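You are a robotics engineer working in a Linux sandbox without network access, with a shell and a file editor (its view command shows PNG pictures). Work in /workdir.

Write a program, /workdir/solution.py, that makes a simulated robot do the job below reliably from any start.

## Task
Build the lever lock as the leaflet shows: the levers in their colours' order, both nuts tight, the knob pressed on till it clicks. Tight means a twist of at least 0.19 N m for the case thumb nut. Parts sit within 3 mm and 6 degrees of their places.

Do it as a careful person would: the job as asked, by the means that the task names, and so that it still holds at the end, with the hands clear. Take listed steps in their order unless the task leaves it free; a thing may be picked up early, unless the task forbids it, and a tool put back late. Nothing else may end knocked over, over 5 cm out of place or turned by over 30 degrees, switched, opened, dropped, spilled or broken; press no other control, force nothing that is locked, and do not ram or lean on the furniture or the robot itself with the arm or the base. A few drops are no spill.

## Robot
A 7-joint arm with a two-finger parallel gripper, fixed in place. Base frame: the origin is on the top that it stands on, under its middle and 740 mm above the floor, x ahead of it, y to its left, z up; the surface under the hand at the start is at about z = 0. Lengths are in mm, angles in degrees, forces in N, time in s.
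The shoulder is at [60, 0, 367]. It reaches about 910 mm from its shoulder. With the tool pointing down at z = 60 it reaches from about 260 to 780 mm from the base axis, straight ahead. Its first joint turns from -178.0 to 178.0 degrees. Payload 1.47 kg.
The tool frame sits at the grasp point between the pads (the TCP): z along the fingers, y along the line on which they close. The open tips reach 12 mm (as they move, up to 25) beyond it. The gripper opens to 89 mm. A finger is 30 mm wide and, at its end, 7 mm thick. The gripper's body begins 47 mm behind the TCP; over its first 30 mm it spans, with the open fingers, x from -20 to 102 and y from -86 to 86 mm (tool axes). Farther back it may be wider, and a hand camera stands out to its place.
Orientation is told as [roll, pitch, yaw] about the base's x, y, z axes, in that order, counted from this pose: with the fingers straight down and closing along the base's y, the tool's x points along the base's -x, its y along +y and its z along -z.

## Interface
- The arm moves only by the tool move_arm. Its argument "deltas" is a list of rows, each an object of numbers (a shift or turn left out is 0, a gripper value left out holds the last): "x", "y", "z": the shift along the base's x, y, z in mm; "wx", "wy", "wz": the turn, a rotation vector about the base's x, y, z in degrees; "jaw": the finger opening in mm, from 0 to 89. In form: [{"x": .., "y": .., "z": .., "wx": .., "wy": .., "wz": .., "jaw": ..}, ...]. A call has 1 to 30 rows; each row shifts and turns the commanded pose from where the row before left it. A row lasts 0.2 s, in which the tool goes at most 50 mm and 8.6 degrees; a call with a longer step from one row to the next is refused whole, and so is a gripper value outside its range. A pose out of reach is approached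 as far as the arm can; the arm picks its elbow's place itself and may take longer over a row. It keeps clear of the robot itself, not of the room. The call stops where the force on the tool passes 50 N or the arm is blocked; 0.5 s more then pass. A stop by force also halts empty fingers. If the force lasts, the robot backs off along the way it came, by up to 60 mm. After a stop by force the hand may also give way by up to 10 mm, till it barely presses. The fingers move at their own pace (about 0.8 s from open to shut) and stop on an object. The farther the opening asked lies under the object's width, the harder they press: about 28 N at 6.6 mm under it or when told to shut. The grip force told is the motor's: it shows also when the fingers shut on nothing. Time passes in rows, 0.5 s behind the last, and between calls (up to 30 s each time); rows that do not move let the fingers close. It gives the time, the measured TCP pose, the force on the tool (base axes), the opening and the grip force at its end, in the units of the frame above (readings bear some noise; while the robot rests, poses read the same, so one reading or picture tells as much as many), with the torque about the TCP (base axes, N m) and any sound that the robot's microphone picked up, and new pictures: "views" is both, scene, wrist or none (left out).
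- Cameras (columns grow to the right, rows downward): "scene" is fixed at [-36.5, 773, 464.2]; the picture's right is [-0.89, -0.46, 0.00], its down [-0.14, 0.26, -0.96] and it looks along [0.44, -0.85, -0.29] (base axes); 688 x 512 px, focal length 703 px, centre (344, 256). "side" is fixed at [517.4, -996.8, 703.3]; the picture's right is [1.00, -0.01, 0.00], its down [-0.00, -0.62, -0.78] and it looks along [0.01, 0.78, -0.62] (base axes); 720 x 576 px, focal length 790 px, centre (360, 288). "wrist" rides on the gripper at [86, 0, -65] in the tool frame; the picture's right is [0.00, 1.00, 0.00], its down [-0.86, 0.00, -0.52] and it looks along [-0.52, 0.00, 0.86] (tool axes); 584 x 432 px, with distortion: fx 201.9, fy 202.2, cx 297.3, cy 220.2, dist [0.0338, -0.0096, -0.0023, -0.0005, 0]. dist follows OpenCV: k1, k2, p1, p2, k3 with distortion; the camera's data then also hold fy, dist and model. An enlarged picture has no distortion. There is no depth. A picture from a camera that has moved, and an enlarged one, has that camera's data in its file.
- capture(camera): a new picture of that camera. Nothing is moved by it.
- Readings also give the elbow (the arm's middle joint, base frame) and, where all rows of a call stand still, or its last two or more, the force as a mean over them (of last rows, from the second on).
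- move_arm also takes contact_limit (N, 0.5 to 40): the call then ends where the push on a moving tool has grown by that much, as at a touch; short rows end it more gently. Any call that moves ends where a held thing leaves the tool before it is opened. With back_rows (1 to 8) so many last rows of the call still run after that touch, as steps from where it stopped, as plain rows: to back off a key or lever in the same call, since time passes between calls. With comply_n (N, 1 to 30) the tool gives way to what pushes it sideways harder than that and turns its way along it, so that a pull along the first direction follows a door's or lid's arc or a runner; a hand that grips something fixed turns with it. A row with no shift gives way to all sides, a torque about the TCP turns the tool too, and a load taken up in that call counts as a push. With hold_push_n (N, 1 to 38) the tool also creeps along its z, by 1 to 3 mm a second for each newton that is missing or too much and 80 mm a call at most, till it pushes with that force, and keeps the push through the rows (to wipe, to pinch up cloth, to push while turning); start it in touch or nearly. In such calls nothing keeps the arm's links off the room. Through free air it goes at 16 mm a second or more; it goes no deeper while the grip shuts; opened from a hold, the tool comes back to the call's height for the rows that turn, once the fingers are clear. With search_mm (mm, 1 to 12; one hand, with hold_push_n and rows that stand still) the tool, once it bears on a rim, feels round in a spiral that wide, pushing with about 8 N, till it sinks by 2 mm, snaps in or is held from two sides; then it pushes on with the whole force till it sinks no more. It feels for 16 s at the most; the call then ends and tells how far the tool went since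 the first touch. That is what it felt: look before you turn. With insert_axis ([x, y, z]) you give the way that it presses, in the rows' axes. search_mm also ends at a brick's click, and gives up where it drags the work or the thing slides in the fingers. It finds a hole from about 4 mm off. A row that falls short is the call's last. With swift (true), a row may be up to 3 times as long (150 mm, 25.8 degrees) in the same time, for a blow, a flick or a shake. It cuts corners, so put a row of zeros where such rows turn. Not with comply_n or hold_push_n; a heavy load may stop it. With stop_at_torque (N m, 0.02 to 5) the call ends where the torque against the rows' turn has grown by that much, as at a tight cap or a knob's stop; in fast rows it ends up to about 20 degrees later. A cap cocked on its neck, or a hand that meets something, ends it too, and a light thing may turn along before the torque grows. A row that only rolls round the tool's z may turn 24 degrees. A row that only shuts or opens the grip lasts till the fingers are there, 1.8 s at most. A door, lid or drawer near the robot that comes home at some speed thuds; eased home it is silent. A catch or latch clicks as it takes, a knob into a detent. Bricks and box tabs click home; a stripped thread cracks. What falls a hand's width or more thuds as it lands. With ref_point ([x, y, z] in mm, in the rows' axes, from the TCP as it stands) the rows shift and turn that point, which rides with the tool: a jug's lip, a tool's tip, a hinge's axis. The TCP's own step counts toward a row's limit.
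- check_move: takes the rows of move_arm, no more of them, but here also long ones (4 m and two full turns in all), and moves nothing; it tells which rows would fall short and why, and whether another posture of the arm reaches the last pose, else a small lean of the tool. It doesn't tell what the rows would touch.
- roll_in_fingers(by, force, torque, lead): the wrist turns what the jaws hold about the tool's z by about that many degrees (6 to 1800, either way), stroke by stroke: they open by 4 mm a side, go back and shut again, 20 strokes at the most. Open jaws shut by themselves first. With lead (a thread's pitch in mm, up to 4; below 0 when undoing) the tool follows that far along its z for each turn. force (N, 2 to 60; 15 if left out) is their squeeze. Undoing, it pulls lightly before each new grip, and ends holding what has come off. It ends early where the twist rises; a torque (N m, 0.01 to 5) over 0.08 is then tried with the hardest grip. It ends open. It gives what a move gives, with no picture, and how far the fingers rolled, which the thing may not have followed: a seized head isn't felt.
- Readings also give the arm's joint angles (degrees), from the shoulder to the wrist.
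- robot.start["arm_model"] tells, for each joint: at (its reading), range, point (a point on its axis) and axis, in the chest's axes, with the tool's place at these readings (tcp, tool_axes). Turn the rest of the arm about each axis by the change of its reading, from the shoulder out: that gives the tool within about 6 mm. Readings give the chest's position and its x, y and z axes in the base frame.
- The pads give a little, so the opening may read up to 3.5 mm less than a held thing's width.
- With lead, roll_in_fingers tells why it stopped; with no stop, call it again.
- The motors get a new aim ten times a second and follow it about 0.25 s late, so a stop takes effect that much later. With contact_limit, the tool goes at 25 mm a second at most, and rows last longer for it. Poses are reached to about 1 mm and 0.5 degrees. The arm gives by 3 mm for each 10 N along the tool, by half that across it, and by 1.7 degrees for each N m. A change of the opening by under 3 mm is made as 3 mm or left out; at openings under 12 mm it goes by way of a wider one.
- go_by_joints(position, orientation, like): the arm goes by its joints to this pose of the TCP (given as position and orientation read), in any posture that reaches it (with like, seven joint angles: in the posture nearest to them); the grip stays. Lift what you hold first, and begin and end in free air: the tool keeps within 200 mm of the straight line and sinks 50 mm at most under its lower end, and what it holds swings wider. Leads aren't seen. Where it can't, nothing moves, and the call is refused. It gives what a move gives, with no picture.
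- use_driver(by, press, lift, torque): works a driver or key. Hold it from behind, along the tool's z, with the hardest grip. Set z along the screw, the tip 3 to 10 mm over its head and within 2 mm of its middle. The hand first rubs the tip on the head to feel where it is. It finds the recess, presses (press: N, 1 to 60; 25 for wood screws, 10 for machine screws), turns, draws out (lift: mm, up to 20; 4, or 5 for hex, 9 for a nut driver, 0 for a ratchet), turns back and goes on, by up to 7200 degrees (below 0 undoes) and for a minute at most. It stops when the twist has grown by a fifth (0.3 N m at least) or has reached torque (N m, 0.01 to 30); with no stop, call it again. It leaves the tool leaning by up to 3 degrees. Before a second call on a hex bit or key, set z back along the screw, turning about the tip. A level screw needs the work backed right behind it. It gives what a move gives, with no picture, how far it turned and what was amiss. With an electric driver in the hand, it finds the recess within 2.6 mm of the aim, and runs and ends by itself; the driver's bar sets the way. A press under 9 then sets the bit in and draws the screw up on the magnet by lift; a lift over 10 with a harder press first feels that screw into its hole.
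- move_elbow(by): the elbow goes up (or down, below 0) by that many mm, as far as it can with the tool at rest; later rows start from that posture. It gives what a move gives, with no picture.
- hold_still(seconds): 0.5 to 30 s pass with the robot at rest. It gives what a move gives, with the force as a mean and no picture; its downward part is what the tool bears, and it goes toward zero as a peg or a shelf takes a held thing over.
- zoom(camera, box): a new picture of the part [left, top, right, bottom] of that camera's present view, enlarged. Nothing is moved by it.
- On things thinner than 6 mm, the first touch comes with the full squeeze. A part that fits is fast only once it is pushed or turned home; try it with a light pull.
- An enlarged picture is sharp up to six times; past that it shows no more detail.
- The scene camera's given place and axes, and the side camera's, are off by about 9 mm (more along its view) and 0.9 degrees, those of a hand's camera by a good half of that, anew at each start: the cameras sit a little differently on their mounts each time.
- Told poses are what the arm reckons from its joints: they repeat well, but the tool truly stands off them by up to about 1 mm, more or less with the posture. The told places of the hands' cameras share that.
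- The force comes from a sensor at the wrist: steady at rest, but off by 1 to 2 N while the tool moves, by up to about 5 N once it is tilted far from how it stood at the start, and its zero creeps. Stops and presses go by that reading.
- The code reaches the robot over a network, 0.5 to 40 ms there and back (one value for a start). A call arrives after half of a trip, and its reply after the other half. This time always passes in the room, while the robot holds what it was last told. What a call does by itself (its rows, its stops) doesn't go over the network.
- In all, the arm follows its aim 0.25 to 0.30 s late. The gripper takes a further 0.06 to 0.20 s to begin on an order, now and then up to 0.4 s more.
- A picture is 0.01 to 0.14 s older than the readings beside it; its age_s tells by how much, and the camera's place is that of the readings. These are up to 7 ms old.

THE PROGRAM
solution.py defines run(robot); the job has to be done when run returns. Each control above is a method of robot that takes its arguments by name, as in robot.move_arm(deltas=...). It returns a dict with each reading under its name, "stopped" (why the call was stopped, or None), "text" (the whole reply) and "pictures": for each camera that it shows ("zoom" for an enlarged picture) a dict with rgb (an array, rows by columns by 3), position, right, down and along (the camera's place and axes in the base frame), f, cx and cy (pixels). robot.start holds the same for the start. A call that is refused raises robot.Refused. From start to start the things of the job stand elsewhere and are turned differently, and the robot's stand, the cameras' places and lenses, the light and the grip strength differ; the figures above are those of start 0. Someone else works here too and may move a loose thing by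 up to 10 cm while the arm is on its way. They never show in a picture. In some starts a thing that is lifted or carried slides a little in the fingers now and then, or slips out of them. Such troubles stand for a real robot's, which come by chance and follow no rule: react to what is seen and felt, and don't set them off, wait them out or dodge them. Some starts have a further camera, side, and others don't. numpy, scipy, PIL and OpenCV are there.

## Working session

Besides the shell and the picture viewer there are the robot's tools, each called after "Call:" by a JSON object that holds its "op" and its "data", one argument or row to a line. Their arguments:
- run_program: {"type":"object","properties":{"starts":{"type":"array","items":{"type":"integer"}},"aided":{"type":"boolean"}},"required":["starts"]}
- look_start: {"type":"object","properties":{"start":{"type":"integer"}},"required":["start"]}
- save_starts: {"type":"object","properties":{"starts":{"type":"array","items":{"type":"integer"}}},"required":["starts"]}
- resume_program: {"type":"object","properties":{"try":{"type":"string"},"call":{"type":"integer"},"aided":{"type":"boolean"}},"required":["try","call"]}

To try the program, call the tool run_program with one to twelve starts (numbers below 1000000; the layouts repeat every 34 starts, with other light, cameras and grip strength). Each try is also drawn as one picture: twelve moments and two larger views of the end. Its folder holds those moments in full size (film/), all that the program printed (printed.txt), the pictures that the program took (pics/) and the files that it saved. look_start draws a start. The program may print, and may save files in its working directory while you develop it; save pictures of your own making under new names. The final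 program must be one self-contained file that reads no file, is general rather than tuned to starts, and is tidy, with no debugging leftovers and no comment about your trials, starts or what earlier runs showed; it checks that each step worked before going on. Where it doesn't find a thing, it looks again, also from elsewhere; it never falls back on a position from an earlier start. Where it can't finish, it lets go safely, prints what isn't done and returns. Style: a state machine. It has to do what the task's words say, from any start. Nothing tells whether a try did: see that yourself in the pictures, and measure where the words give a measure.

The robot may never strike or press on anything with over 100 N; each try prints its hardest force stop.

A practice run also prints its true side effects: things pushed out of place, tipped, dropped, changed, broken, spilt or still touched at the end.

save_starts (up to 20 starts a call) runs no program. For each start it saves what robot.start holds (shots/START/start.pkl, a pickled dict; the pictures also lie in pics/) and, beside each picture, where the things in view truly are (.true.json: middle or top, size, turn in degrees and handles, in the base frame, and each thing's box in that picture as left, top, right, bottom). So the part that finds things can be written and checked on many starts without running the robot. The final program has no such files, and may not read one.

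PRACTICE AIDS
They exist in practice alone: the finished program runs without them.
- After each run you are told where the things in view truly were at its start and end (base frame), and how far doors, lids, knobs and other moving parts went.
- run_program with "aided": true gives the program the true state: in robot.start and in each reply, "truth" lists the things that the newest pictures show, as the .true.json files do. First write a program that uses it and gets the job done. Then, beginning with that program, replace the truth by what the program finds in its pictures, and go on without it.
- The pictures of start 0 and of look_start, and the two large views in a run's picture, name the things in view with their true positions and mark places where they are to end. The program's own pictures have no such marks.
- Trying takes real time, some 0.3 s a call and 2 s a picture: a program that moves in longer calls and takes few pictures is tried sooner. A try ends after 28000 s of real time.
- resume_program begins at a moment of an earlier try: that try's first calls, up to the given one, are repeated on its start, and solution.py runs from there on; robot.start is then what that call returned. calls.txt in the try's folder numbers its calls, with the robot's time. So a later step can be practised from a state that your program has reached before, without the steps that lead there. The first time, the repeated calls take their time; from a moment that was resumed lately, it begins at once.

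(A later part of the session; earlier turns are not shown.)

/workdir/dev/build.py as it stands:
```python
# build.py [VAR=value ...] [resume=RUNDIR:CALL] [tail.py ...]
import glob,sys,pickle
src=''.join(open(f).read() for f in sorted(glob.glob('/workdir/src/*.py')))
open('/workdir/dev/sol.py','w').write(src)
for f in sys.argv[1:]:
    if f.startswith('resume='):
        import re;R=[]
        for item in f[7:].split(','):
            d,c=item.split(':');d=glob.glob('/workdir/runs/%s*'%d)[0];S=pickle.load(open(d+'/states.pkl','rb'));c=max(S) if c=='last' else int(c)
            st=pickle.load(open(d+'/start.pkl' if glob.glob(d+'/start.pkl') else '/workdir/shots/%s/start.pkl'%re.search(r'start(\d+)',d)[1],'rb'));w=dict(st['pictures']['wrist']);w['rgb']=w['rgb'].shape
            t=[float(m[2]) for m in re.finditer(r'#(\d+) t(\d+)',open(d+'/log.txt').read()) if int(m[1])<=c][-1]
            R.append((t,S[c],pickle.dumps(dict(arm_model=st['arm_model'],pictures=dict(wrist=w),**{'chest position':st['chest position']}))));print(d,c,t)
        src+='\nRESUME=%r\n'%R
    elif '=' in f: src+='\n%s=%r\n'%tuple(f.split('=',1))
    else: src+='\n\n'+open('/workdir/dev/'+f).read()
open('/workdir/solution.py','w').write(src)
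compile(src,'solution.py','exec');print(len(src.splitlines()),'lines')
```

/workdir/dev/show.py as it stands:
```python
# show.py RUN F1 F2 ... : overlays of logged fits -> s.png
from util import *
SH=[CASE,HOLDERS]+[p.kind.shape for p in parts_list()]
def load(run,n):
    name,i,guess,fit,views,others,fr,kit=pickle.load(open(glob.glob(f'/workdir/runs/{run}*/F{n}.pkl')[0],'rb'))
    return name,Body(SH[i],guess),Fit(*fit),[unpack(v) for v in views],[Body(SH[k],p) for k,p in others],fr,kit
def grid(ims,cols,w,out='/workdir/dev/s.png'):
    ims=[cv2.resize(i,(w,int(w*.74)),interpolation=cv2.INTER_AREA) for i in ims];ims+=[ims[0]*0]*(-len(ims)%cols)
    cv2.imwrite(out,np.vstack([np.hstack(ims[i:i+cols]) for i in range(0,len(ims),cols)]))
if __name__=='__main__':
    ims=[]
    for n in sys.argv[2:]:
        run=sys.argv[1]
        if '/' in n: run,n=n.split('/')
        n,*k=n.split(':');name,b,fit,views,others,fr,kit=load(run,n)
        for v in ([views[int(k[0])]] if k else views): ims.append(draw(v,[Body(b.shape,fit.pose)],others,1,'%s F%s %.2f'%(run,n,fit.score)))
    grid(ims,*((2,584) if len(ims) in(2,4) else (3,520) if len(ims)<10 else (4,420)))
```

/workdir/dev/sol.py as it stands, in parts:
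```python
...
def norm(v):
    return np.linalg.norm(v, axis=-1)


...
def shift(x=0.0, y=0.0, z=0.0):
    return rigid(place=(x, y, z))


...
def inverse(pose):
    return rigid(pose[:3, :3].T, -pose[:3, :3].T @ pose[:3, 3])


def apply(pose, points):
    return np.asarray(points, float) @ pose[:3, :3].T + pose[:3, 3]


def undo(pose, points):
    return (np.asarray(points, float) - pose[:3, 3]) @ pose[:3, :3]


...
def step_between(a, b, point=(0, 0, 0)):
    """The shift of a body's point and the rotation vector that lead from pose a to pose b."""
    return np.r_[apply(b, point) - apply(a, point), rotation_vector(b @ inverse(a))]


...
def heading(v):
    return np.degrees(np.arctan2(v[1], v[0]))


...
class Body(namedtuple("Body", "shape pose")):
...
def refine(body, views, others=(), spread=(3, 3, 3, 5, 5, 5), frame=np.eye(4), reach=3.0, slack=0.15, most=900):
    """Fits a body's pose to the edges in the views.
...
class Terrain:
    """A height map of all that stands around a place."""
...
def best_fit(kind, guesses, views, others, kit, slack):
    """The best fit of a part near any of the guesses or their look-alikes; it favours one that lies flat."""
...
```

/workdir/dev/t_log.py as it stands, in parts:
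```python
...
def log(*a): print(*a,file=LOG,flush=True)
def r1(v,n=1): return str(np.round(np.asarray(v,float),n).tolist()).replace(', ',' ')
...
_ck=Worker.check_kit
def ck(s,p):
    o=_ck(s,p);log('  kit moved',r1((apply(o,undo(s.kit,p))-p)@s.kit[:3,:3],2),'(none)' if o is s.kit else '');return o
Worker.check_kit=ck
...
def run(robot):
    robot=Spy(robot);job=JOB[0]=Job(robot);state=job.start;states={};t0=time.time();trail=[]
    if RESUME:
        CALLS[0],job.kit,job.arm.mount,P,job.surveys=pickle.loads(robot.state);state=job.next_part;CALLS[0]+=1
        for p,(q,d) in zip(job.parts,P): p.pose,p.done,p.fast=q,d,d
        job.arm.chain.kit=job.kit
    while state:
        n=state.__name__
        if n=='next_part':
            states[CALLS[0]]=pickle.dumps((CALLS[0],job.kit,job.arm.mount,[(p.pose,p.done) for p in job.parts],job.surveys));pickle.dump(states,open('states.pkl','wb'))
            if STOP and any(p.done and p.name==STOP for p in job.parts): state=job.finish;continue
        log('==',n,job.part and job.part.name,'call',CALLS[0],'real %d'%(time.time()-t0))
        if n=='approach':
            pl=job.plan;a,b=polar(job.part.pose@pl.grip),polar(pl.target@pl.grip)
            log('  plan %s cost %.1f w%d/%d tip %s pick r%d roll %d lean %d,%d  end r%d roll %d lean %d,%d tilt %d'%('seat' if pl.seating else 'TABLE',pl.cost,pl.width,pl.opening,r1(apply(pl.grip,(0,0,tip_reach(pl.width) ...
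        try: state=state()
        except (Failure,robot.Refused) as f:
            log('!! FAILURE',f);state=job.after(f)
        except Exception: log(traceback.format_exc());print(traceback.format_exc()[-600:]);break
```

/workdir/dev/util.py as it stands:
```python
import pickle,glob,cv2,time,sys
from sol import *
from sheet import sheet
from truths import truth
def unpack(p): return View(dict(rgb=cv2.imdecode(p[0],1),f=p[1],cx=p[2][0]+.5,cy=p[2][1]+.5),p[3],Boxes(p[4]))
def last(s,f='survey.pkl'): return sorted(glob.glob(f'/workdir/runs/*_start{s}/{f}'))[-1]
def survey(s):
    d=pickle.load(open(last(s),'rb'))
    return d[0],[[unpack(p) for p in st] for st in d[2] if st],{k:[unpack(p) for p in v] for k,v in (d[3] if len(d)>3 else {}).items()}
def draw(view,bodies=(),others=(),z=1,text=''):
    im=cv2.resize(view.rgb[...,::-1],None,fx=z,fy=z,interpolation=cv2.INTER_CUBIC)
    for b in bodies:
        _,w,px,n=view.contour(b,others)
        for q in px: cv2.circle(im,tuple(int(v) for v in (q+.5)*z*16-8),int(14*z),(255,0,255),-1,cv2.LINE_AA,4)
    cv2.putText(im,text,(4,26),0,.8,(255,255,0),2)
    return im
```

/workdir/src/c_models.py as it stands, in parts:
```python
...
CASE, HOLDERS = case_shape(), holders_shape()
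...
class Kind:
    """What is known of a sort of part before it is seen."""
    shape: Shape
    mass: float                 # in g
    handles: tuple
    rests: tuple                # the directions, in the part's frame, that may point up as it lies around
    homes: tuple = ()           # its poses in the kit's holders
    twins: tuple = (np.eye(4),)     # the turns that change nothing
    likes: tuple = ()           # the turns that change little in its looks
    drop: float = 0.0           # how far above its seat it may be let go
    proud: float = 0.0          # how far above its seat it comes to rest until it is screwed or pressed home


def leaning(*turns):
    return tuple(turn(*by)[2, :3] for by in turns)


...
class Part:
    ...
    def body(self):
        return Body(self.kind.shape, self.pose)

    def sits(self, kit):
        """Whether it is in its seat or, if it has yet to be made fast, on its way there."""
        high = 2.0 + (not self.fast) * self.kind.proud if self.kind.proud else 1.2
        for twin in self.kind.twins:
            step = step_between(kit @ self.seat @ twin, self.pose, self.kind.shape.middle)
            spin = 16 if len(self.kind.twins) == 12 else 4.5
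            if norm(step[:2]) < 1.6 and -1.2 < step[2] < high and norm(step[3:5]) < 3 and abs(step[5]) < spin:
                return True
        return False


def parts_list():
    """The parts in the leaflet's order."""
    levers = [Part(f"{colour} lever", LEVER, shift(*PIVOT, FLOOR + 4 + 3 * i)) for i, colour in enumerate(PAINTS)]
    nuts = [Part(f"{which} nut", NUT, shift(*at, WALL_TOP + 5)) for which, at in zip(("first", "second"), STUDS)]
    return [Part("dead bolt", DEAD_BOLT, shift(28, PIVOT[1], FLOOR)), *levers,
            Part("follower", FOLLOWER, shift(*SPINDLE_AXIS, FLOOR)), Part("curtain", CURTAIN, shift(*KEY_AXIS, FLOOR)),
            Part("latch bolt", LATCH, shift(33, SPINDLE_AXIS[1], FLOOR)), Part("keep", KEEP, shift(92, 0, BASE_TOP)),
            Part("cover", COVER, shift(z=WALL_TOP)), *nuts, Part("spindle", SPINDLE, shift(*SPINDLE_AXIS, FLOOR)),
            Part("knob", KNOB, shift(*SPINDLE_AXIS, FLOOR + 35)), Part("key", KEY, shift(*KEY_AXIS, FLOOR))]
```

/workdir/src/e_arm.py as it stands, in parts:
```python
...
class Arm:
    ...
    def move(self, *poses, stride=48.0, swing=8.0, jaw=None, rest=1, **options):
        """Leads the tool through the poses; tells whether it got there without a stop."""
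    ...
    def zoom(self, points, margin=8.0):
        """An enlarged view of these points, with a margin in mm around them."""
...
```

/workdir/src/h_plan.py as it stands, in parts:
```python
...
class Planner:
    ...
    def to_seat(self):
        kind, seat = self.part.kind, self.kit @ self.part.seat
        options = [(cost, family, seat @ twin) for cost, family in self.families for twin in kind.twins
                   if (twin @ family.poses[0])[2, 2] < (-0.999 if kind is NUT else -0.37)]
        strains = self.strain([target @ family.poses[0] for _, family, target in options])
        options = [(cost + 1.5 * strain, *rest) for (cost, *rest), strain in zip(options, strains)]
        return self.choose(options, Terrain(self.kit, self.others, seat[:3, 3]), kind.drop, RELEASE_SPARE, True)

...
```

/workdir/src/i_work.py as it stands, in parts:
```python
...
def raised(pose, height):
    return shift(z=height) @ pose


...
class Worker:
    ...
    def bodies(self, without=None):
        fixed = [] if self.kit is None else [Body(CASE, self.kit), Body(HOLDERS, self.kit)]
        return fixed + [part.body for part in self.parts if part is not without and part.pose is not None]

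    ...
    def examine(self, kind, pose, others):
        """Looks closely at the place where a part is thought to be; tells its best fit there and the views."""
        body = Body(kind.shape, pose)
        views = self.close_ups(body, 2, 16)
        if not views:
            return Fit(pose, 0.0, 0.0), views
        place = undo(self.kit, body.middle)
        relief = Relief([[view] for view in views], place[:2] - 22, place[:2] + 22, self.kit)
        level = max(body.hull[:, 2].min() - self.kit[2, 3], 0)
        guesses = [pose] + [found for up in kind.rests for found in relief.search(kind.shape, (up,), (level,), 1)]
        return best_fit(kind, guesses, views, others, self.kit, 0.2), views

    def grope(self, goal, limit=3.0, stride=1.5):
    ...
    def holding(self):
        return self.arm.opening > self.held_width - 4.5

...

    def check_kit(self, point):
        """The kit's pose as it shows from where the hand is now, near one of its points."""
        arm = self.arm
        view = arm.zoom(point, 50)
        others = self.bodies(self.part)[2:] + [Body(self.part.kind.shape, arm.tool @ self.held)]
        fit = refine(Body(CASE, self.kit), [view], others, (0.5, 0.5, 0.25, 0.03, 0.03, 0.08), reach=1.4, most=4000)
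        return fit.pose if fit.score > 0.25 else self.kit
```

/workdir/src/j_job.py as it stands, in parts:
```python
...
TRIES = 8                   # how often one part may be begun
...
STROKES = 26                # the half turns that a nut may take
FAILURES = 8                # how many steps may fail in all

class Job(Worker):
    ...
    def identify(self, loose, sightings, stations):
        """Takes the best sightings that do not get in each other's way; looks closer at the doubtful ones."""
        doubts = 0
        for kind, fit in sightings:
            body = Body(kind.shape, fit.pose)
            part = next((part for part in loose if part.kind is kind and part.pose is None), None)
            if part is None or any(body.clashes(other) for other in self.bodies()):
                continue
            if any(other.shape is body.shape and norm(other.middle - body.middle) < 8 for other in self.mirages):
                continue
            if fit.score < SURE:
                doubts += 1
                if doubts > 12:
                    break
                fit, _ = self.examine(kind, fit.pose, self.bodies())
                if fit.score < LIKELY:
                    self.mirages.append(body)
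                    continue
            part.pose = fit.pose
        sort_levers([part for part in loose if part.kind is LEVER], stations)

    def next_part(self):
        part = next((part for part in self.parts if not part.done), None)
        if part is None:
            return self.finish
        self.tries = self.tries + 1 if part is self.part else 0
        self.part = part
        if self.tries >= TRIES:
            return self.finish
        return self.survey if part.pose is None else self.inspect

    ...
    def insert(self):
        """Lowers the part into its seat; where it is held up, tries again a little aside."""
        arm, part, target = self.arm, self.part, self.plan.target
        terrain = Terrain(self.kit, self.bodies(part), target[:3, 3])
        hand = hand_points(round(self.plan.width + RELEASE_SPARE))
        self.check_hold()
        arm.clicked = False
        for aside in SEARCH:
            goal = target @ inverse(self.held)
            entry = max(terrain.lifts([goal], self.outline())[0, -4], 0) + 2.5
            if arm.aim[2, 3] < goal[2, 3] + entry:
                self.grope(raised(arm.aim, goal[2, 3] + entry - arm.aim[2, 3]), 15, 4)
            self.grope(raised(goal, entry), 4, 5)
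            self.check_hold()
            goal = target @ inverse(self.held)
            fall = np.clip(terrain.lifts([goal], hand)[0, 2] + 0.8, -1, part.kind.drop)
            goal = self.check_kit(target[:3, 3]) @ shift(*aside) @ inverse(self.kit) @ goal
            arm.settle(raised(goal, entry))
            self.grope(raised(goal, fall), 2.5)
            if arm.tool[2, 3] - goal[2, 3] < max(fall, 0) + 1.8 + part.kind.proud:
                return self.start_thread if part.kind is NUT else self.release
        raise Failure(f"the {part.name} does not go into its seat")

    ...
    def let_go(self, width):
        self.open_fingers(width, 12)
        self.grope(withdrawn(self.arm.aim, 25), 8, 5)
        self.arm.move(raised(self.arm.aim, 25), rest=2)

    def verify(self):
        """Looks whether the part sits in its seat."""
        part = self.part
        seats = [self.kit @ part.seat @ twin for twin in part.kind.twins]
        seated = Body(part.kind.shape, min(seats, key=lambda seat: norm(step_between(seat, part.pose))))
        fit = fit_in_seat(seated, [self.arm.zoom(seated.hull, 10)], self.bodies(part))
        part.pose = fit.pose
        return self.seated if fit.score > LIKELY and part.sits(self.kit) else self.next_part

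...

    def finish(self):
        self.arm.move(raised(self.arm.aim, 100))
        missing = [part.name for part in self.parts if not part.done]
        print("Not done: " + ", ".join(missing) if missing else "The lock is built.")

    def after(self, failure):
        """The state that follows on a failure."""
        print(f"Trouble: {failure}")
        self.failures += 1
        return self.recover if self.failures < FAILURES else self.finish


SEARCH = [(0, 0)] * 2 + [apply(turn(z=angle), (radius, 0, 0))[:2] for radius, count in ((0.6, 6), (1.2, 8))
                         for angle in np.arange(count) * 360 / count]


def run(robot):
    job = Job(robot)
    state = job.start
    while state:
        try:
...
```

```bash
cd /workdir && awk '/== press/{f=1} /== verify/{f=0} /== inspect key/{f=1} f' runs/020*/log.txt | grep -E 'hold_pu|contact|SOUND|^  F|kit|plan' | cut -c3-150; dev/L 020 | tail -2; N=$(ls runs/020_start7/F*.pkl | wc -l); python3 dev/show.py 020 $((N-7)) $((N-5)) $((N-4)) $((N-3)) $((N-2)) $((N-1)):0
```

```text
  #706 t987 move_a n18 d[-0.0 -0.0 -24.0] contact=3.0 -> [-40.9 33.8 137.5] F[0.2 0.3 0.2] M[-0.04 0.02 -0.01] w0.0 stopped in row 17: TOUCH; the co
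  #707 t989 move_a n9 d[-0.3 0.7 0.0] hold_pu=8 -> [-40.7 35.7 137.1] F[0.3 1.2 8.4] M[0.03 0.1 -0.01] w0.0 
  #708 t992 move_a n10 d[-1.9 -0.5 0.0] hold_pu=14 -> [-40.2 34.4 137.1] F[0.2 1.7 15.1] M[0.11 0.05 -0.01] w0.0 
  #709 t994 move_a n10 d[-1.3 0.8 0.0] hold_pu=20 -> [-40.7 35.6 136.5] F[0.1 2.8 19.6] M[0.17 0.07 -0.02] w0.0 
  #710 t997 move_a n10 d[-1.8 -0.4 0.0] hold_pu=26 -> [-40.7 35.2 135.6] F[-0.1 3.5 26.3] M[0.26 0.06 -0.01] w0.0  heard:snap
    SOUND heard: snap
F8 best_fit key score 0.61 seen 286 moved [-1.1 -1.2 -0.4 -2.0 2.3 -1.0] at [109.6 -121.2 53.0] tilt 3.0
plan seat cost 0.8 w6/17 tip [0.0 0.0 56.7] pick r602 roll 15 lean -1,2  end r558 roll 29 lean 0,0 tilt 0
  #728 t1017 move_a n4 d[-0.0 -0.1 -12.7] contact=4 -> [111.2 -119.2 118.2] F[0.1 -0.3 0.2] M[0.05 0.02 -0.01] w17.3 
  #729 t1020 move_a n12 d[-0.2 -0.2 -25.1] contact=3 -> [111.2 -119.5 92.9] F[-0.2 0.4 0.0] M[-0.05 -0.02 -0.02] w17.3 
  #731 t1023 move_a n8 d[0.0 0.0 32.2] contact=25 -> [111.1 -119.2 124.8] F[0.2 0.3 -0.5] M[-0.04 0.03 -0.02] w5.9 
F9 fit_in_hand key score 0.67 seen 86 moved [1.8 -0.3 -1.0 -0.0 1.0 -1.3] at [111.3 -119.5 85.9] tilt 1.3
F10 fit_in_hand key score 0.69 seen 88 moved [-0.1 -0.0 0.0 0.1 -0.1 0.1] at [14.4 4.4 128.9] tilt 0.0
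  #736 t1027 move_a n2 d[-0.1 -0.0 -1.7] contact=4 -> [12.9 4.4 165.8] F[-0.1 -0.1 -0.4] M[0.03 -0.01 -0.01] w5.9 
F11 fit_in_hand key score 0.75 seen 92 moved [-0.0 -0.0 0.0 -0.0 0.1 -0.1] at [13.8 4.5 126.9] tilt 0.1
kit moved [-0.22 -0.07 0.15] 
  #742 t1032 move_a n30 d[-0.2 -0.1 -44.9] contact=3 -> [12.9 4.0 156.1] F[-0.1 1.2 -0.8] M[0.0 0.01 -0.01] w5.9 stopped in row 6: TOUCH; the comman
F12 fit_in_hand key score 0.73 seen 98 moved [-0.0 -0.0 0.1 -0.0 -0.0 -0.2] at [13.8 4.2 117.1] tilt 0.1
  #745 t1035 move_a n6 d[0.0 0.0 25.0] contact=8 -> [12.6 4.2 181.6] F[0.1 0.3 -0.1] M[-0.05 0.01 -0.01] w18.1 
  F14 key 0.64 seen 233 [0.1 -0.7 0.1 -1.2 0.2 0.4] at [14.0 4.3 75.2] tilt 0.3
== finish key call 753 real 138
```

View /workdir/runs/020_start7/film.png

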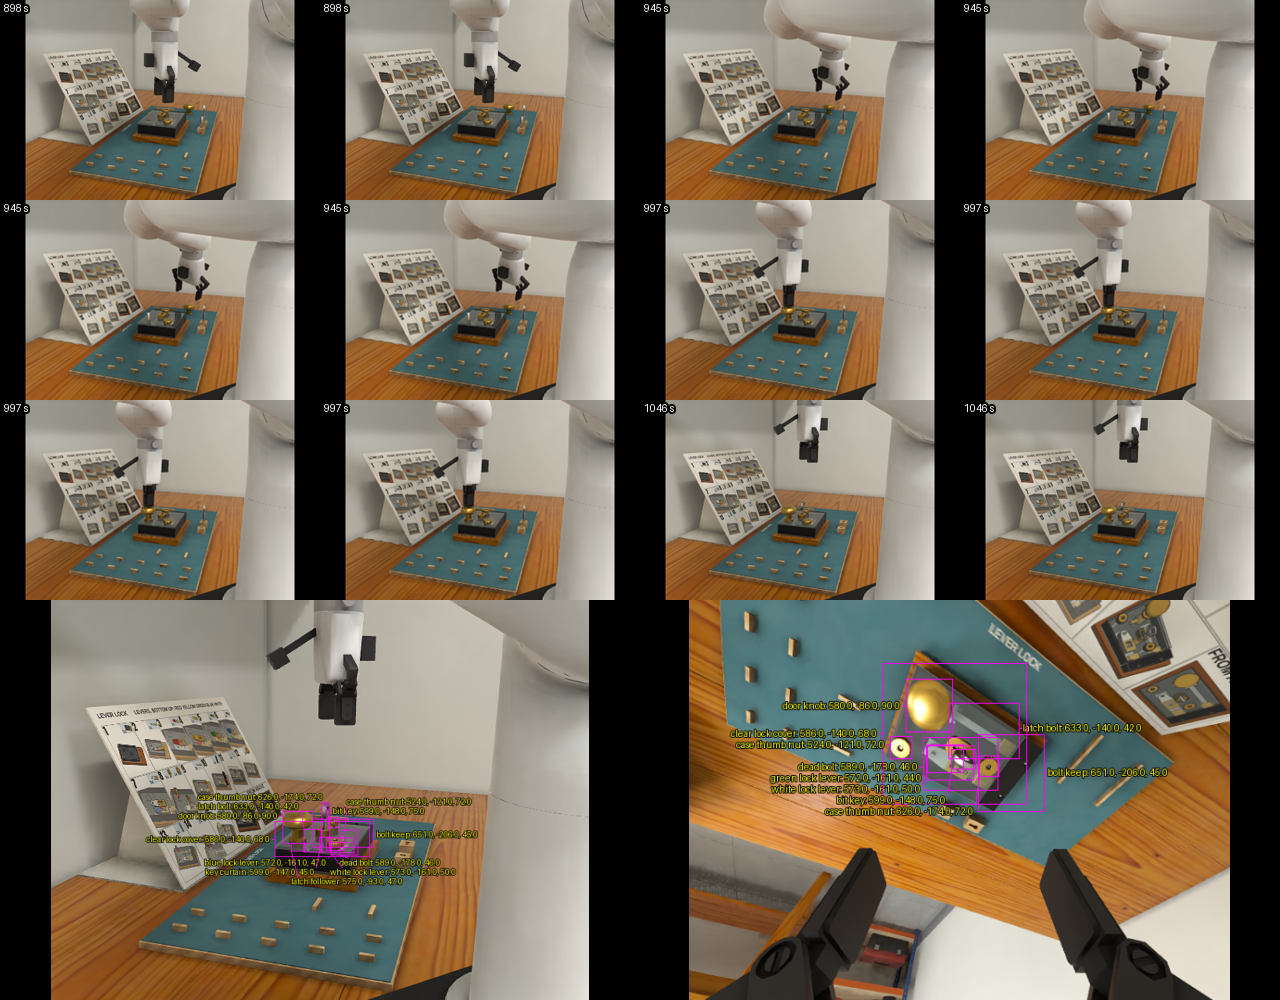

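```bash
cd /workdir && dev/E <<'E'
cut('src/i_work.py','    def check_kit(self',None,'''    def check_kit(self, point):
        """The kit's pose as it shows from where the hand is now. If it has been pushed, what is built goes along."""
        view, case = self.arm.zoom(point, 50), Body(CASE, self.kit)
        others = self.bodies(self.part)[2:]
        others.append(self.part.body if self.held is None else Body(self.part.kind.shape, self.arm.tool @ self.held))
        fit = refine(case, [view], others, (0.5, 0.5, 0.25, 0.03, 0.03, 0.08), reach=1.4, most=4000)
        pushed = refine(case, [view], others, (4, 4, 0.25, 0.03, 0.03, 1.5), reach=6, most=4000)
        if pushed.score > max(fit.score + 0.08, 0.3):
            for part in self.parts:
                if part.done:
                    part.pose = pushed.pose @ inverse(self.kit) @ part.pose
            self.kit = pushed.pose
            return self.kit
        return fit.pose if fit.score > 0.25 else self.kit
''')
sub('src/i_work.py','''        return best_fit(kind, guesses, views, others, self.kit, 0.2), views
''','''        fit = best_fit(kind, guesses, views, others, self.kit, 0.2)
        return fit._replace(pose=kind.nearest(fit.pose, pose)), views
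''')
sub('src/c_models.py','''    proud: float = 0.0          # how far above its seat it comes to rest until it is screwed or pressed home
''','''    proud: float = 0.0          # how far above its seat it comes to rest until it is screwed or pressed home

    def nearest(self, pose, other):
        """Of the poses that are the same as this one, the one that is turned least from another."""
        return min((pose @ twin for twin in self.twins), key=lambda same: norm(step_between(same, other)[3:]))
''')
cut('src/c_models.py','        high = 2.0 +','\n\ndef parts_list','''        kind = self.kind
        step = step_between(kind.nearest(kit @ self.seat, self.pose), self.pose, kind.shape.middle)
        if kind.proud:
            return norm(step[:2]) < 2.5 and -2 < step[2] < 2 + (not self.fast) * kind.proud and norm(step[3:5]) < 5
        return norm(step[:2]) < 1.6 and abs(step[2]) < 1.2 and norm(step[3:5]) < 3 and abs(step[5]) < 4.5
''')
sub('src/j_job.py','''        seats = [self.kit @ part.seat @ twin for twin in part.kind.twins]
        seated = Body(part.kind.shape, min(seats, key=lambda seat: norm(step_between(seat, part.pose))))
''','''        seated = Body(part.kind.shape, part.kind.nearest(self.kit @ part.seat, part.pose))
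''',
'''        if self.tries >= TRIES:
''','''        if self.tries >= TRIES or self.failures >= FAILURES:
''',
'''        part.pose = fit.pose
        if part.sits(self.kit):
            return self.seated
''','''        part.pose = fit.pose
        if norm(part.body.middle - self.kit[:3, 3]) < 130:
            self.check_kit(part.body.middle)
        if part.sits(self.kit):
            return self.seated
''',
'''        arm, part, target = self.arm, self.part, self.plan.target
        terrain = Terrain(self.kit, self.bodies(part), target[:3, 3])
''','''        arm, part, target = self.arm, self.part, self.plan.target
        seat, terrain = inverse(self.kit) @ target, Terrain(self.kit, self.bodies(part), target[:3, 3])
''',
'''            goal = self.check_kit(target[:3, 3]) @ shift(*aside) @ inverse(self.kit) @ goal
''','''            goal = self.check_kit(target[:3, 3]) @ shift(*aside) @ seat @ inverse(self.held)
''',
'FAILURES = 8 ','FAILURES = 20')
cut('src/j_job.py','    def finish(self)','\n\nSEARCH','''    def finish(self):
        """Puts down what the fingers still hold, right where they are, and takes the hand clear."""
        arm = self.arm
        if self.held is not None and self.holding():
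            arm.move(raised(arm.aim, -150), stride=4, contact_limit=3)
            self.let_go(self.held_width)
        arm.move(raised(arm.aim, np.clip(260 - arm.aim[2, 3], 0, 100)))
        return self.report

    def report(self):
        missing = [part.name for part in self.parts if not part.done]
        print("Not done: " + ", ".join(missing) if missing else "The lock is built.")

    def after(self, failure):
        """The state that follows on a failure."""
        print(f"Trouble: {failure}")
        self.failures += 1
        beyond = self.failures - FAILURES
        return self.recover if beyond <= 0 else self.finish if beyond == 1 else self.report
''')
sub('src/h_plan.py','''        options = [(cost, family, seat @ twin) for cost, family in self.families for twin in kind.twins
                   if''','''        options = [(cost + 0.3 * (number > 0 and not kind.proud), family, seat @ twin)
                   for cost, family in self.families for number, twin in enumerate(kind.twins)
                   if''')
sub('dev/t_log.py','''    o=_ck(s,p);log('  kit moved',r1((apply(o,undo(s.kit,p))-p)@s.kit[:3,:3],2),'(none)' if o is s.kit else '');return o''',
'''    k=s.kit;o=_ck(s,p);log('  kit moved' if s.held is not None else '  kit seen',r1((apply(o,undo(k,p))-p)@k[:3,:3],2),'PUSHED' if s.kit is not k else '(none)' if o is k else '');return o''',
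'''        try: state=state()''','''        if n=='report':
            k=job.kit;print('kit',r1(k[:3,3]),round(heading(k[:3,0]),1)) if k is not None else 0
        try: state=state()''')
sub('dev/S',"if v not in('epi','S','')","if v not in('epi','S','','epit','epik')")
E
python3 dev/build.py t_log.py
```

```text
2047 lines
```

Call:
{"op": "run_program", "data": {
  "starts": [2,6,8,10,13,14,22,28],
  "aided": true
}}

```text
start 2: the program ran to its end; ended at 1114 s after 830 calls; force stops 0; side effects: none; picture: runs/021_start2/film.png
truly, at the start (base frame, mm): dead bolt middle [312.0, 135.0, 31.0], turned 68.0 degrees; red lock lever middle [213.0, 268.0, 21.0], turned 0.0 degrees; yellow lock lever middle [213.0, 152.0, 21.0], turned 0.0 degrees; green lock lever middle [213.0, 326.0, 21.0], turned 0.0 degrees; blue lock lever middle [213.0, 94.0, 21.0], turned 0.0 degrees; white lock lever middle [213.0, 210.0, 21.0], turned 0.0 degrees; key curtain middle [630.0, 145.0, 23.0], turned 0.0 degrees; latch follower middle [768.0, 79.0, 25.0], turned -164.0 degrees; latch bolt middle [328.0, 334.0, 20.0], turned 177.0 degrees; bolt keep middle [677.0, 48.0, 24.0], turned 68.0 degrees; clear lock cover middle [702.0, 285.0, 27.0], turned 0.0 degrees; knob spindle middle [510.0, 95.0, 41.0], turned 0.0 degrees; bit key middle [575.0, 95.0, 53.0], turned 0.0 degrees; case thumb nut middle [414.0, 12.0, 7.0], turned 81.0 degrees; case thumb nut middle [503.0, -36.0, 7.0], turned 9.0 degrees; door knob middle [750.0, 160.0, 33.0], turned 0.0 degrees
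truly, at the end (base frame, mm): dead bolt middle [492.0, 190.0, 46.0], turned 0.0 degrees; red lock lever middle [469.0, 191.0, 38.0], turned 0.0 degrees; yellow lock lever middle [469.0, 191.0, 41.0], turned 0.0 degrees; green lock lever middle [469.0, 191.0, 44.0], turned 0.0 degrees; blue lock lever middle [469.0, 190.0, 47.0], turned -1.0 degrees; white lock lever middle [470.0, 190.0, 50.0], turned 0.0 degrees; key curtain middle [478.0, 218.0, 45.0], turned 1.0 degrees; latch follower middle [422.0, 240.0, 47.0], turned -1.0 degrees; latch bolt middle [497.0, 248.0, 42.0], turned -1.0 degrees; bolt keep middle [556.0, 214.0, 45.0], turned 0.0 degrees; clear lock cover middle [463.0, 214.0, 68.0], turned 0.0 degrees; knob spindle middle [422.0, 248.0, 62.0], turned -2.0 degrees; bit key middle [478.0, 218.0, 75.0], turned 0.0 degrees; case thumb nut middle [516.0, 219.0, 72.0], turned -72.0 degrees; case thumb nut middle [406.0, 185.0, 72.0], turned 179.0 degrees; door knob middle [422.0, 248.0, 90.0], turned 17.0 degrees
Trouble: no grip was found for the red lever
kit [464.8 214.4 -0.0] -0.1
The lock is built.

start 6: the program ran to its end; ended at 517 s after 402 calls; force stops 0; side effects: none; picture: runs/021_start6/film.png
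truly, at the start (base frame, mm): dead bolt middle [250.0, -135.0, 24.0], turned 43.0 degrees; red lock lever middle [305.0, 3.0, 21.0], turned -45.0 degrees; yellow lock lever middle [223.0, -79.0, 21.0], turned -45.0 degrees; green lock lever middle [346.0, 45.0, 21.0], turned -45.0 degrees; blue lock lever middle [182.0, -120.0, 21.0], turned -45.0 degrees; white lock lever middle [264.0, -38.0, 21.0], turned -45.0 degrees; key curtain middle [513.0, -378.0, 23.0], turned -45.0 degrees; latch follower middle [659.0, -512.0, 8.0], turned 85.0 degrees; latch bolt middle [389.0, -57.0, 20.0], turned 45.0 degrees; bolt keep middle [471.0, -537.0, 22.0], turned -24.0 degrees; clear lock cover middle [663.0, -330.0, 27.0], turned -45.0 degrees; knob spindle middle [392.0, -329.0, 41.0], turned -45.0 degrees; bit key middle [438.0, -375.0, 53.0], turned -45.0 degrees; case thumb nut middle [328.0, -365.0, 7.0], turned 73.0 degrees; case thumb nut middle [248.0, -311.0, 7.0], turned 140.0 degrees; door knob middle [608.0, -453.0, 33.0], turned -45.0 degrees
truly, at the end (base frame, mm): dead bolt middle [447.0, -248.0, 46.0], turned -45.0 degrees; red lock lever middle [431.0, -231.0, 38.0], turned -45.0 degrees; yellow lock lever middle [432.0, -232.0, 41.0], turned -45.0 degrees; green lock lever middle [431.0, -232.0, 44.0], turned -46.0 degrees; blue lock lever middle [432.0, -232.0, 47.0], turned -45.0 degrees; white lock lever middle [431.0, -232.0, 50.0], turned -46.0 degrees; key curtain middle [513.0, -378.0, 23.0], turned -45.0 degrees; latch follower middle [659.0, -512.0, 8.0], turned 85.0 degrees; latch bolt middle [389.0, -57.0, 20.0], turned 45.0 degrees; bolt keep middle [471.0, -537.0, 22.0], turned -24.0 degrees; clear lock cover middle [663.0, -330.0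, 27.0], turned -45.0 degrees; knob spindle middle [392.0, -329.0, 41.0], turned -45.0 degrees; bit key middle [438.0, -375.0, 53.0], turned -45.0 degrees; case thumb nut middle [328.0, -365.0, 7.0], turned 73.0 degrees; case thumb nut middle [248.0, -311.0, 7.0], turned 140.0 degrees; door knob middle [608.0, -453.0, 33.0], turned -45.0 degrees
Trouble: no grip was found for the follower
Trouble: no grip was found for the follower
Trouble: no grip was found for the follower
Trouble: no grip was found for the follower
Trouble: no grip was found for the follower
Trouble: no grip was found for the follower
Trouble: no grip was found for the follower
Trouble: no grip was found for the follower
kit [444.8 -210.5 0.0] -45.0
Not done: follower, curtain, latch bolt, keep, cover, first nut, second nut, spindle, knob, key

start 8: the program ran to its end; ended at 656 s after 766 calls; force stops 0; side effects: none; picture: runs/021_start8/film.png
truly, at the start (base frame, mm): dead bolt middle [330.0, -132.0, 31.0], turned 56.0 degrees; red lock lever middle [340.0, 39.0, 21.0], turned -45.0 degrees; yellow lock lever middle [258.0, -43.0, 21.0], turned -45.0 degrees; green lock lever middle [381.0, 80.0, 21.0], turned -45.0 degrees; blue lock lever middle [217.0, -84.0, 21.0], turned -45.0 degrees; white lock lever middle [299.0, -2.0, 21.0], turned -45.0 degrees; key curtain middle [527.0, -513.0, 12.0], turned 7.0 degrees; latch follower middle [583.0, -385.0, 25.0], turned -45.0 degrees; latch bolt middle [613.0, -119.0, 20.0], turned 147.0 degrees; bolt keep middle [421.0, -402.0, 15.0], turned -133.0 degrees; clear lock cover middle [698.0, -295.0, 27.0], turned -45.0 degrees; knob spindle middle [428.0, -293.0, 41.0], turned -45.0 degrees; bit key middle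 [474.0, -339.0, 53.0], turned -45.0 degrees; case thumb nut middle [322.0, -331.0, 7.0], turned -84.0 degrees; case thumb nut middle [354.0, -257.0, 18.0], turned 119.0 degrees; door knob middle [677.0, -430.0, 33.0], turned -83.0 degrees
truly, at the end (base frame, mm): dead bolt middle [483.0, -213.0, 46.0], turned -45.0 degrees; red lock lever middle [467.0, -196.0, 38.0], turned -45.0 degrees; yellow lock lever middle [467.0, -196.0, 41.0], turned -44.0 degrees; green lock lever middle [467.0, -196.0, 44.0], turned -45.0 degrees; blue lock lever middle [467.0, -197.0, 47.0], turned -45.0 degrees; white lock lever middle [467.0, -196.0, 50.0], turned -45.0 degrees; key curtain middle [527.0, -513.0, 12.0], turned 7.0 degrees; latch follower middle [583.0, -385.0, 25.0], turned -45.0 degrees; latch bolt middle [613.0, -119.0, 20.0], turned 147.0 degrees; bolt keep middle [421.0, -402.0, 15.0], turned -133.0 degrees; clear lock cover middle [698.0, -295.0, 27.0], turned -45.0 degrees; knob spindle middle [428.0, -293.0, 41.0], turned -45.0 degrees; bit key middle [474.0, -339.0, 53.0], turned -45.0 degrees; case thumb nut middle [322.0, -331.0, 7.0], turned -84.0 degrees; case thumb nut middle [354.0, -257.0, 18.0], turned 119.0 degrees; door knob middle [677.0, -430.0, 33.0], turned -83.0 degrees
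Trouble: no grip was found for the follower
Trouble: no grip was found for the follower
Trouble: no grip was found for the follower
Trouble: no grip was found for the follower
Trouble: no grip was found for the follower
Trouble: no grip was found for the follower
Trouble: no grip was found for the follower
Trouble: no grip was found for the follower
kit [480.5 -176.9 -0.0] -45.1
Not done: follower, curtain, latch bolt, keep, cover, first nut, second nut, spindle, knob, key

start 10: the program ran to its end; ended at 836 s after 635 calls; force stops 0; side effects: none; picture: runs/021_start10/film.png
truly, at the start (base frame, mm): dead bolt middle [352.0, -164.0, 31.0], turned 45.0 degrees; red lock lever middle [376.0, 3.0, 21.0], turned -45.0 degrees; yellow lock lever middle [293.0, -79.0, 21.0], turned -45.0 degrees; green lock lever middle [417.0, 45.0, 21.0], turned -45.0 degrees; blue lock lever middle [252.0, -120.0, 21.0], turned -45.0 degrees; white lock lever middle [335.0, -38.0, 21.0], turned -45.0 degrees; key curtain middle [595.0, -392.0, 23.0], turned -90.0 degrees; latch follower middle [625.0, -476.0, 25.0], turned -92.0 degrees; latch bolt middle [464.0, -24.0, 20.0], turned -160.0 degrees; bolt keep middle [497.0, -467.0, 16.0], turned 52.0 degrees; clear lock cover middle [733.0, -330.0, 27.0], turned -45.0 degrees; knob spindle middle [463.0, -329.0, 41.0], turned -45.0 degrees; bit key middle [509.0, -375.0, 53.0], turned -45.0 degrees; case thumb nut middle [379.0, -313.0, 12.0], turned -35.0 degrees; case thumb nut middle [372.0, -409.0, 7.0], turned -12.0 degrees; door knob middle [694.0, -431.0, 33.0], turned -51.0 degrees
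truly, at the end (base frame, mm): dead bolt middle [519.0, -248.0, 46.0], turned -45.0 degrees; red lock lever middle [502.0, -232.0, 38.0], turned -46.0 degrees; yellow lock lever middle [502.0, -232.0, 41.0], turned -45.0 degrees; green lock lever middle [503.0, -232.0, 44.0], turned -45.0 degrees; blue lock lever middle [502.0, -232.0, 47.0], turned -45.0 degrees; white lock lever middle [502.0, -232.0, 50.0], turned -45.0 degrees; key curtain middle [529.0, -219.0, 45.0], turned -44.0 degrees; latch follower middle [504.0, -163.0, 47.0], turned -45.0 degrees; latch bolt middle [563.0, -211.0, 42.0], turned -45.0 degrees; bolt keep middle [581.0, -277.0, 45.0], turned -45.0 degrees; clear lock cover middle [516.0, -211.0, 69.0], turned -45.0 degrees; knob spindle middle [463.0, -329.0, 41.0], turned -45.0 degrees; bit key middle [509.0, -375.0, 53.0], turned -45.0 degrees; case thumb nut middle [381.0, -322.0, 13.0], turned -43.0 degrees; case thumb nut middle [416.0, -410.0, 7.0], turned -65.0 degrees; door knob middle [694.0, -431.0, 33.0], turned -51.0 degrees
Trouble: the first nut slipped out of the fingers
Trouble: the first nut slipped out of the fingers
Trouble: the first nut cannot be brought to its place
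Trouble: the first nut cannot be brought to its place
Trouble: the first nut cannot be brought to its place
Trouble: the first nut cannot be brought to its place
kit [514.8 -210.7 -0.3] -45.0
Not done: first nut, second nut, spindle, knob, key

start 13: the program ran to its end; ended at 214 s after 163 calls; force stops 0; side effects: none; picture: runs/021_start13/film.png
truly, at the start (base frame, mm): dead bolt middle [281.0, -93.0, 31.0], turned 45.0 degrees; red lock lever middle [305.0, 74.0, 21.0], turned -45.0 degrees; yellow lock lever middle [223.0, -8.0, 21.0], turned -45.0 degrees; green lock lever middle [346.0, 115.0, 21.0], turned -45.0 degrees; blue lock lever middle [182.0, -49.0, 21.0], turned -45.0 degrees; white lock lever middle [264.0, 33.0, 21.0], turned -45.0 degrees; key curtain middle [500.0, -289.0, 23.0], turned 122.0 degrees; latch follower middle [548.0, -350.0, 25.0], turned -45.0 degrees; latch bolt middle [435.0, 49.0, 20.0], turned 138.0 degrees; bolt keep middle [499.0, -448.0, 24.0], turned 130.0 degrees; clear lock cover middle [663.0, -260.0, 27.0], turned -45.0 degrees; knob spindle middle [392.0, -258.0, 41.0], turned -45.0 degrees; bit key middle [438.0, -304.0, 53.0], turned -45.0 degrees; case thumb nut middle [332.0, -203.0, 18.0], turned -68.0 degrees; case thumb nut middle [275.0, -330.0, 7.0], turned 104.0 degrees; door knob middle [699.0, -466.0, 21.0], turned -11.0 degrees
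truly, at the end (base frame, mm): dead bolt middle [448.0, -177.0, 46.0], turned -45.0 degrees; red lock lever middle [431.0, -161.0, 39.0], turned -45.0 degrees; yellow lock lever middle [224.0, -8.0, 21.0], turned -45.0 degrees; green lock lever middle [346.0, 115.0, 21.0], turned -45.0 degrees; blue lock lever middle [182.0, -49.0, 21.0], turned -45.0 degrees; white lock lever middle [264.0, 33.0, 21.0], turned -45.0 degrees; key curtain middle [500.0, -289.0, 23.0], turned 122.0 degrees; latch follower middle [548.0, -350.0, 25.0], turned -45.0 degrees; latch bolt middle [435.0, 49.0, 20.0], turned 138.0 degrees; bolt keep middle [499.0, -448.0, 24.0], turned 130.0 degrees; clear lock cover middle [663.0, -260.0, 27.0], turned -45.0 degrees; knob spindle middle [392.0, -258.0, 41.0], turned -45.0 degrees; bit key middle [438.0, -304.0, 53.0], turned -45.0 degrees; case thumb nut middle [332.0, -203.0, 18.0], turned -68.0 degrees; case thumb nut middle [275.0, -330.0, 7.0], turned 104.0 degrees; door knob middle [699.0, -466.0, 21.0], turned -11.0 degrees
Trouble: the yellow lever cannot be brought to its place
Trouble: the yellow lever cannot be brought to its place
Trouble: the yellow lever cannot be brought to its place
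Trouble: the yellow lever cannot be brought to its place
Trouble: the yellow lever cannot be brought to its place
Trouble: the yellow lever cannot be brought to its place
Trouble: the yellow lever cannot be brought to its place
Trouble: the yellow lever cannot be brought to its place
Trouble: the yellow lever cannot be brought to its place
Trouble: the yellow lever cannot be brought to its place
Trouble: the yellow lever cannot be brought to its place
Trouble: the yellow lever cannot be brought to its place
Trouble: the yellow lever cannot be brought to its place
Trouble: the yellow lever cannot be brought to its place
Trouble: the yellow lever cannot be brought to its place
Trouble: the yellow lever cannot be brought to its place
Trouble: the yellow lever cannot be brought to its place
Trouble: the yellow lever cannot be brought to its place
Trouble: the yellow lever cannot be brought to its place
Trouble: the yellow lever cannot be brought to its place
Trouble: the yellow lever cannot be brought to its place
kit [445.1 -141.3 -0.0] -45.0
Not done: yellow lever, green lever, blue lever, white lever, follower, curtain, latch bolt, keep, cover, first nut, second nut, spindle, knob, key

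start 14: the program ran to its end; ended at 558 s after 455 calls; force stops 0; side effects: none; picture: runs/021_start14/film.png
truly, at the start (base frame, mm): dead bolt middle [317.0, -129.0, 31.0], turned 45.0 degrees; red lock lever middle [340.0, 39.0, 21.0], turned -45.0 degrees; yellow lock lever middle [258.0, -43.0, 21.0], turned -45.0 degrees; green lock lever middle [381.0, 80.0, 21.0], turned -45.0 degrees; blue lock lever middle [217.0, -84.0, 21.0], turned -45.0 degrees; white lock lever middle [299.0, -2.0, 21.0], turned -45.0 degrees; key curtain middle [577.0, -521.0, 9.0], turned -44.0 degrees; latch follower middle [583.0, -385.0, 25.0], turned -45.0 degrees; latch bolt middle [390.0, -18.0, 20.0], turned 45.0 degrees; bolt keep middle [505.0, -477.0, 22.0], turned 176.0 degrees; clear lock cover middle [698.0, -295.0, 27.0], turned -45.0 degrees; knob spindle middle [428.0, -293.0, 41.0], turned -45.0 degrees; bit key middle [474.0, -339.0, 53.0], turned -45.0 degrees; case thumb nut middle [270.0, -375.0, 7.0], turned -151.0 degrees; case thumb nut middle [319.0, -190.0, 18.0], turned -105.0 degrees; door knob middle [652.0, -429.0, 33.0], turned -49.0 degrees
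truly, at the end (base frame, mm): dead bolt middle [483.0, -212.0, 46.0], turned -45.0 degrees; red lock lever middle [467.0, -196.0, 38.0], turned -45.0 degrees; yellow lock lever middle [467.0, -197.0, 41.0], turned -45.0 degrees; green lock lever middle [467.0, -197.0, 44.0], turned -44.0 degrees; blue lock lever middle [466.0, -197.0, 47.0], turned -45.0 degrees; white lock lever middle [467.0, -196.0, 50.0], turned -44.0 degrees; key curtain middle [577.0, -521.0, 9.0], turned -44.0 degrees; latch follower middle [469.0, -128.0, 47.0], turned -46.0 degrees; latch bolt middle [390.0, -18.0, 20.0], turned 45.0 degrees; bolt keep middle [505.0, -477.0, 22.0], turned 176.0 degrees; clear lock cover middle [698.0, -295.0, 27.0], turned -45.0 degrees; knob spindle middle [428.0, -293.0, 41.0], turned -45.0 degrees; bit key middle [474.0, -339.0, 53.0], turned -45.0 degrees; case thumb nut middle [270.0, -375.0, 7.0], turned -151.0 degrees; case thumb nut middle [319.0, -190.0, 18.0], turned -105.0 degrees; door knob middle [652.0, -429.0, 33.0], turned -49.0 degrees
Trouble: the follower slipped out of the fingers
Trouble: no grip was found for the curtain
Trouble: no grip was found for the curtain
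Trouble: no grip was found for the curtain
Trouble: no grip was found for the curtain
Trouble: no grip was found for the curtain
Trouble: no grip was found for the curtain
Trouble: no grip was found for the curtain
kit [479.4 -176.1 -0.1] -44.9
Not done: curtain, latch bolt, keep, cover, first nut, second nut, spindle, knob, key

start 22: the program ran to its end; ended at 314 s after 236 calls; force stops 0; side effects: none; picture: runs/021_start22/film.png
truly, at the start (base frame, mm): dead bolt middle [281.0, -23.0, 31.0], turned 45.0 degrees; red lock lever middle [305.0, 145.0, 21.0], turned -45.0 degrees; yellow lock lever middle [223.0, 63.0, 21.0], turned -45.0 degrees; green lock lever middle [346.0, 186.0, 21.0], turned -45.0 degrees; blue lock lever middle [182.0, 22.0, 21.0], turned -45.0 degrees; white lock lever middle [264.0, 104.0, 21.0], turned -45.0 degrees; key curtain middle [513.0, -237.0, 23.0], turned -45.0 degrees; latch follower middle [548.0, -279.0, 25.0], turned -45.0 degrees; latch bolt middle [389.0, 85.0, 20.0], turned 45.0 degrees; bolt keep middle [483.0, -385.0, 15.0], turned 52.0 degrees; clear lock cover middle [663.0, -189.0, 27.0], turned -45.0 degrees; knob spindle middle [392.0, -187.0, 41.0], turned -45.0 degrees; bit key middle [438.0, -233.0, 53.0], turned -45.0 degrees; case thumb nut middle [227.0, -211.0, 7.0], turned 177.0 degrees; case thumb nut middle [288.0, -80.0, 18.0], turned 70.0 degrees; door knob middle [608.0, -311.0, 33.0], turned -45.0 degrees
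truly, at the end (base frame, mm): dead bolt middle [448.0, -107.0, 46.0], turned -45.0 degrees; red lock lever middle [431.0, -90.0, 39.0], turned -46.0 degrees; yellow lock lever middle [223.0, 63.0, 21.0], turned -45.0 degrees; green lock lever middle [346.0, 186.0, 21.0], turned -45.0 degrees; blue lock lever middle [182.0, 22.0, 21.0], turned -45.0 degrees; white lock lever middle [264.0, 104.0, 21.0], turned -45.0 degrees; key curtain middle [513.0, -237.0, 23.0], turned -45.0 degrees; latch follower middle [548.0, -279.0, 25.0], turned -45.0 degrees; latch bolt middle [389.0, 85.0, 20.0], turned 45.0 degrees; bolt keep middle [483.0, -385.0, 15.0], turned 52.0 degrees; clear lock cover middle [663.0, -189.0, 27.0], turned -45.0 degrees; knob spindle middle [392.0, -187.0, 41.0], turned -45.0 degrees; bit key middle [438.0, -233.0, 53.0], turned -45.0 degrees; case thumb nut middle [227.0, -211.0, 7.0], turned 177.0 degrees; case thumb nut middle [288.0, -80.0, 18.0], turned 70.0 degrees; door knob middle [608.0, -311.0, 33.0], turned -45.0 degrees
Trouble: the yellow lever cannot be brought to its place
Trouble: the yellow lever cannot be brought to its place
Trouble: the yellow lever cannot be brought to its place
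Trouble: the yellow lever cannot be brought to its place
Trouble: the yellow lever cannot be brought to its place
Trouble: the yellow lever cannot be brought to its place
Trouble: the yellow lever cannot be brought to its place
Trouble: the yellow lever cannot be brought to its place
Trouble: the yellow lever cannot be brought to its place
Trouble: the yellow lever cannot be brought to its place
Trouble: the yellow lever cannot be brought to its place
Trouble: the yellow lever cannot be brought to its place
Trouble: the yellow lever cannot be brought to its place
Trouble: the yellow lever cannot be brought to its place
Trouble: the yellow lever cannot be brought to its place
Trouble: the yellow lever cannot be brought to its place
Trouble: the yellow lever cannot be brought to its place
Trouble: the yellow lever cannot be brought to its place
Trouble: the yellow lever cannot be brought to its place
Trouble: the yellow lever cannot be brought to its place
Trouble: the yellow lever cannot be brought to its place
kit [445.5 -70.4 -0.2] -45.3
Not done: yellow lever, green lever, blue lever, white lever, follower, curtain, latch bolt, keep, cover, first nut, second nut, spindle, knob, key

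start 28: the program ran to its end; ended at 624 s after 611 calls; force stops 0; side effects: none; picture: runs/021_start28/film.png
truly, at the start (base frame, mm): dead bolt middle [317.0, -199.0, 31.0], turned 45.0 degrees; red lock lever middle [340.0, -32.0, 21.0], turned -45.0 degrees; yellow lock lever middle [258.0, -114.0, 21.0], turned -45.0 degrees; green lock lever middle [381.0, 9.0, 21.0], turned -45.0 degrees; blue lock lever middle [217.0, -155.0, 21.0], turned -45.0 degrees; white lock lever middle [299.0, -73.0, 21.0], turned -45.0 degrees; key curtain middle [548.0, -414.0, 23.0], turned -45.0 degrees; latch follower middle [602.0, -555.0, 25.0], turned -93.0 degrees; latch bolt middle [408.0, -81.0, 20.0], turned -110.0 degrees; bolt keep middle [481.0, -537.0, 22.0], turned 96.0 degrees; clear lock cover middle [698.0, -366.0, 27.0], turned -45.0 degrees; knob spindle middle [428.0, -364.0, 41.0], turned -45.0 degrees; bit key middle [474.0, -410.0, 53.0], turned -45.0 degrees; case thumb nut middle [324.0, -323.0, 9.0], turned 154.0 degrees; case thumb nut middle [357.0, -386.0, 7.0], turned -66.0 degrees; door knob middle [696.0, -499.0, 33.0], turned 129.0 degrees
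truly, at the end (base frame, mm): dead bolt middle [483.0, -284.0, 46.0], turned -45.0 degrees; red lock lever middle [467.0, -267.0, 38.0], turned -45.0 degrees; yellow lock lever middle [467.0, -267.0, 41.0], turned -45.0 degrees; green lock lever middle [467.0, -267.0, 44.0], turned -45.0 degrees; blue lock lever middle [467.0, -267.0, 47.0], turned -46.0 degrees; white lock lever middle [467.0, -267.0, 50.0], turned -45.0 degrees; key curtain middle [548.0, -414.0, 23.0], turned -45.0 degrees; latch follower middle [471.0, -191.0, 55.0], turned -65.0 degrees; latch bolt middle [408.0, -81.0, 20.0], turned -110.0 degrees; bolt keep middle [481.0, -537.0, 22.0], turned 96.0 degrees; clear lock cover middle [698.0, -366.0, 27.0], turned -45.0 degrees; knob spindle middle [428.0, -364.0, 41.0], turned -45.0 degrees; bit key middle [474.0, -410.0, 53.0], turned -45.0 degrees; case thumb nut middle [324.0, -323.0, 9.0], turned 154.0 degrees; case thumb nut middle [357.0, -386.0, 7.0], turned -66.0 degrees; door knob middle [697.0, -499.0, 33.0], turned 129.0 degrees
Trouble: the follower slipped out of the fingers
kit [480.8 -246.7 0.1] -44.8
Not done: follower, curtain, latch bolt, keep, cover, first nut, second nut, spindle, knob, key
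```

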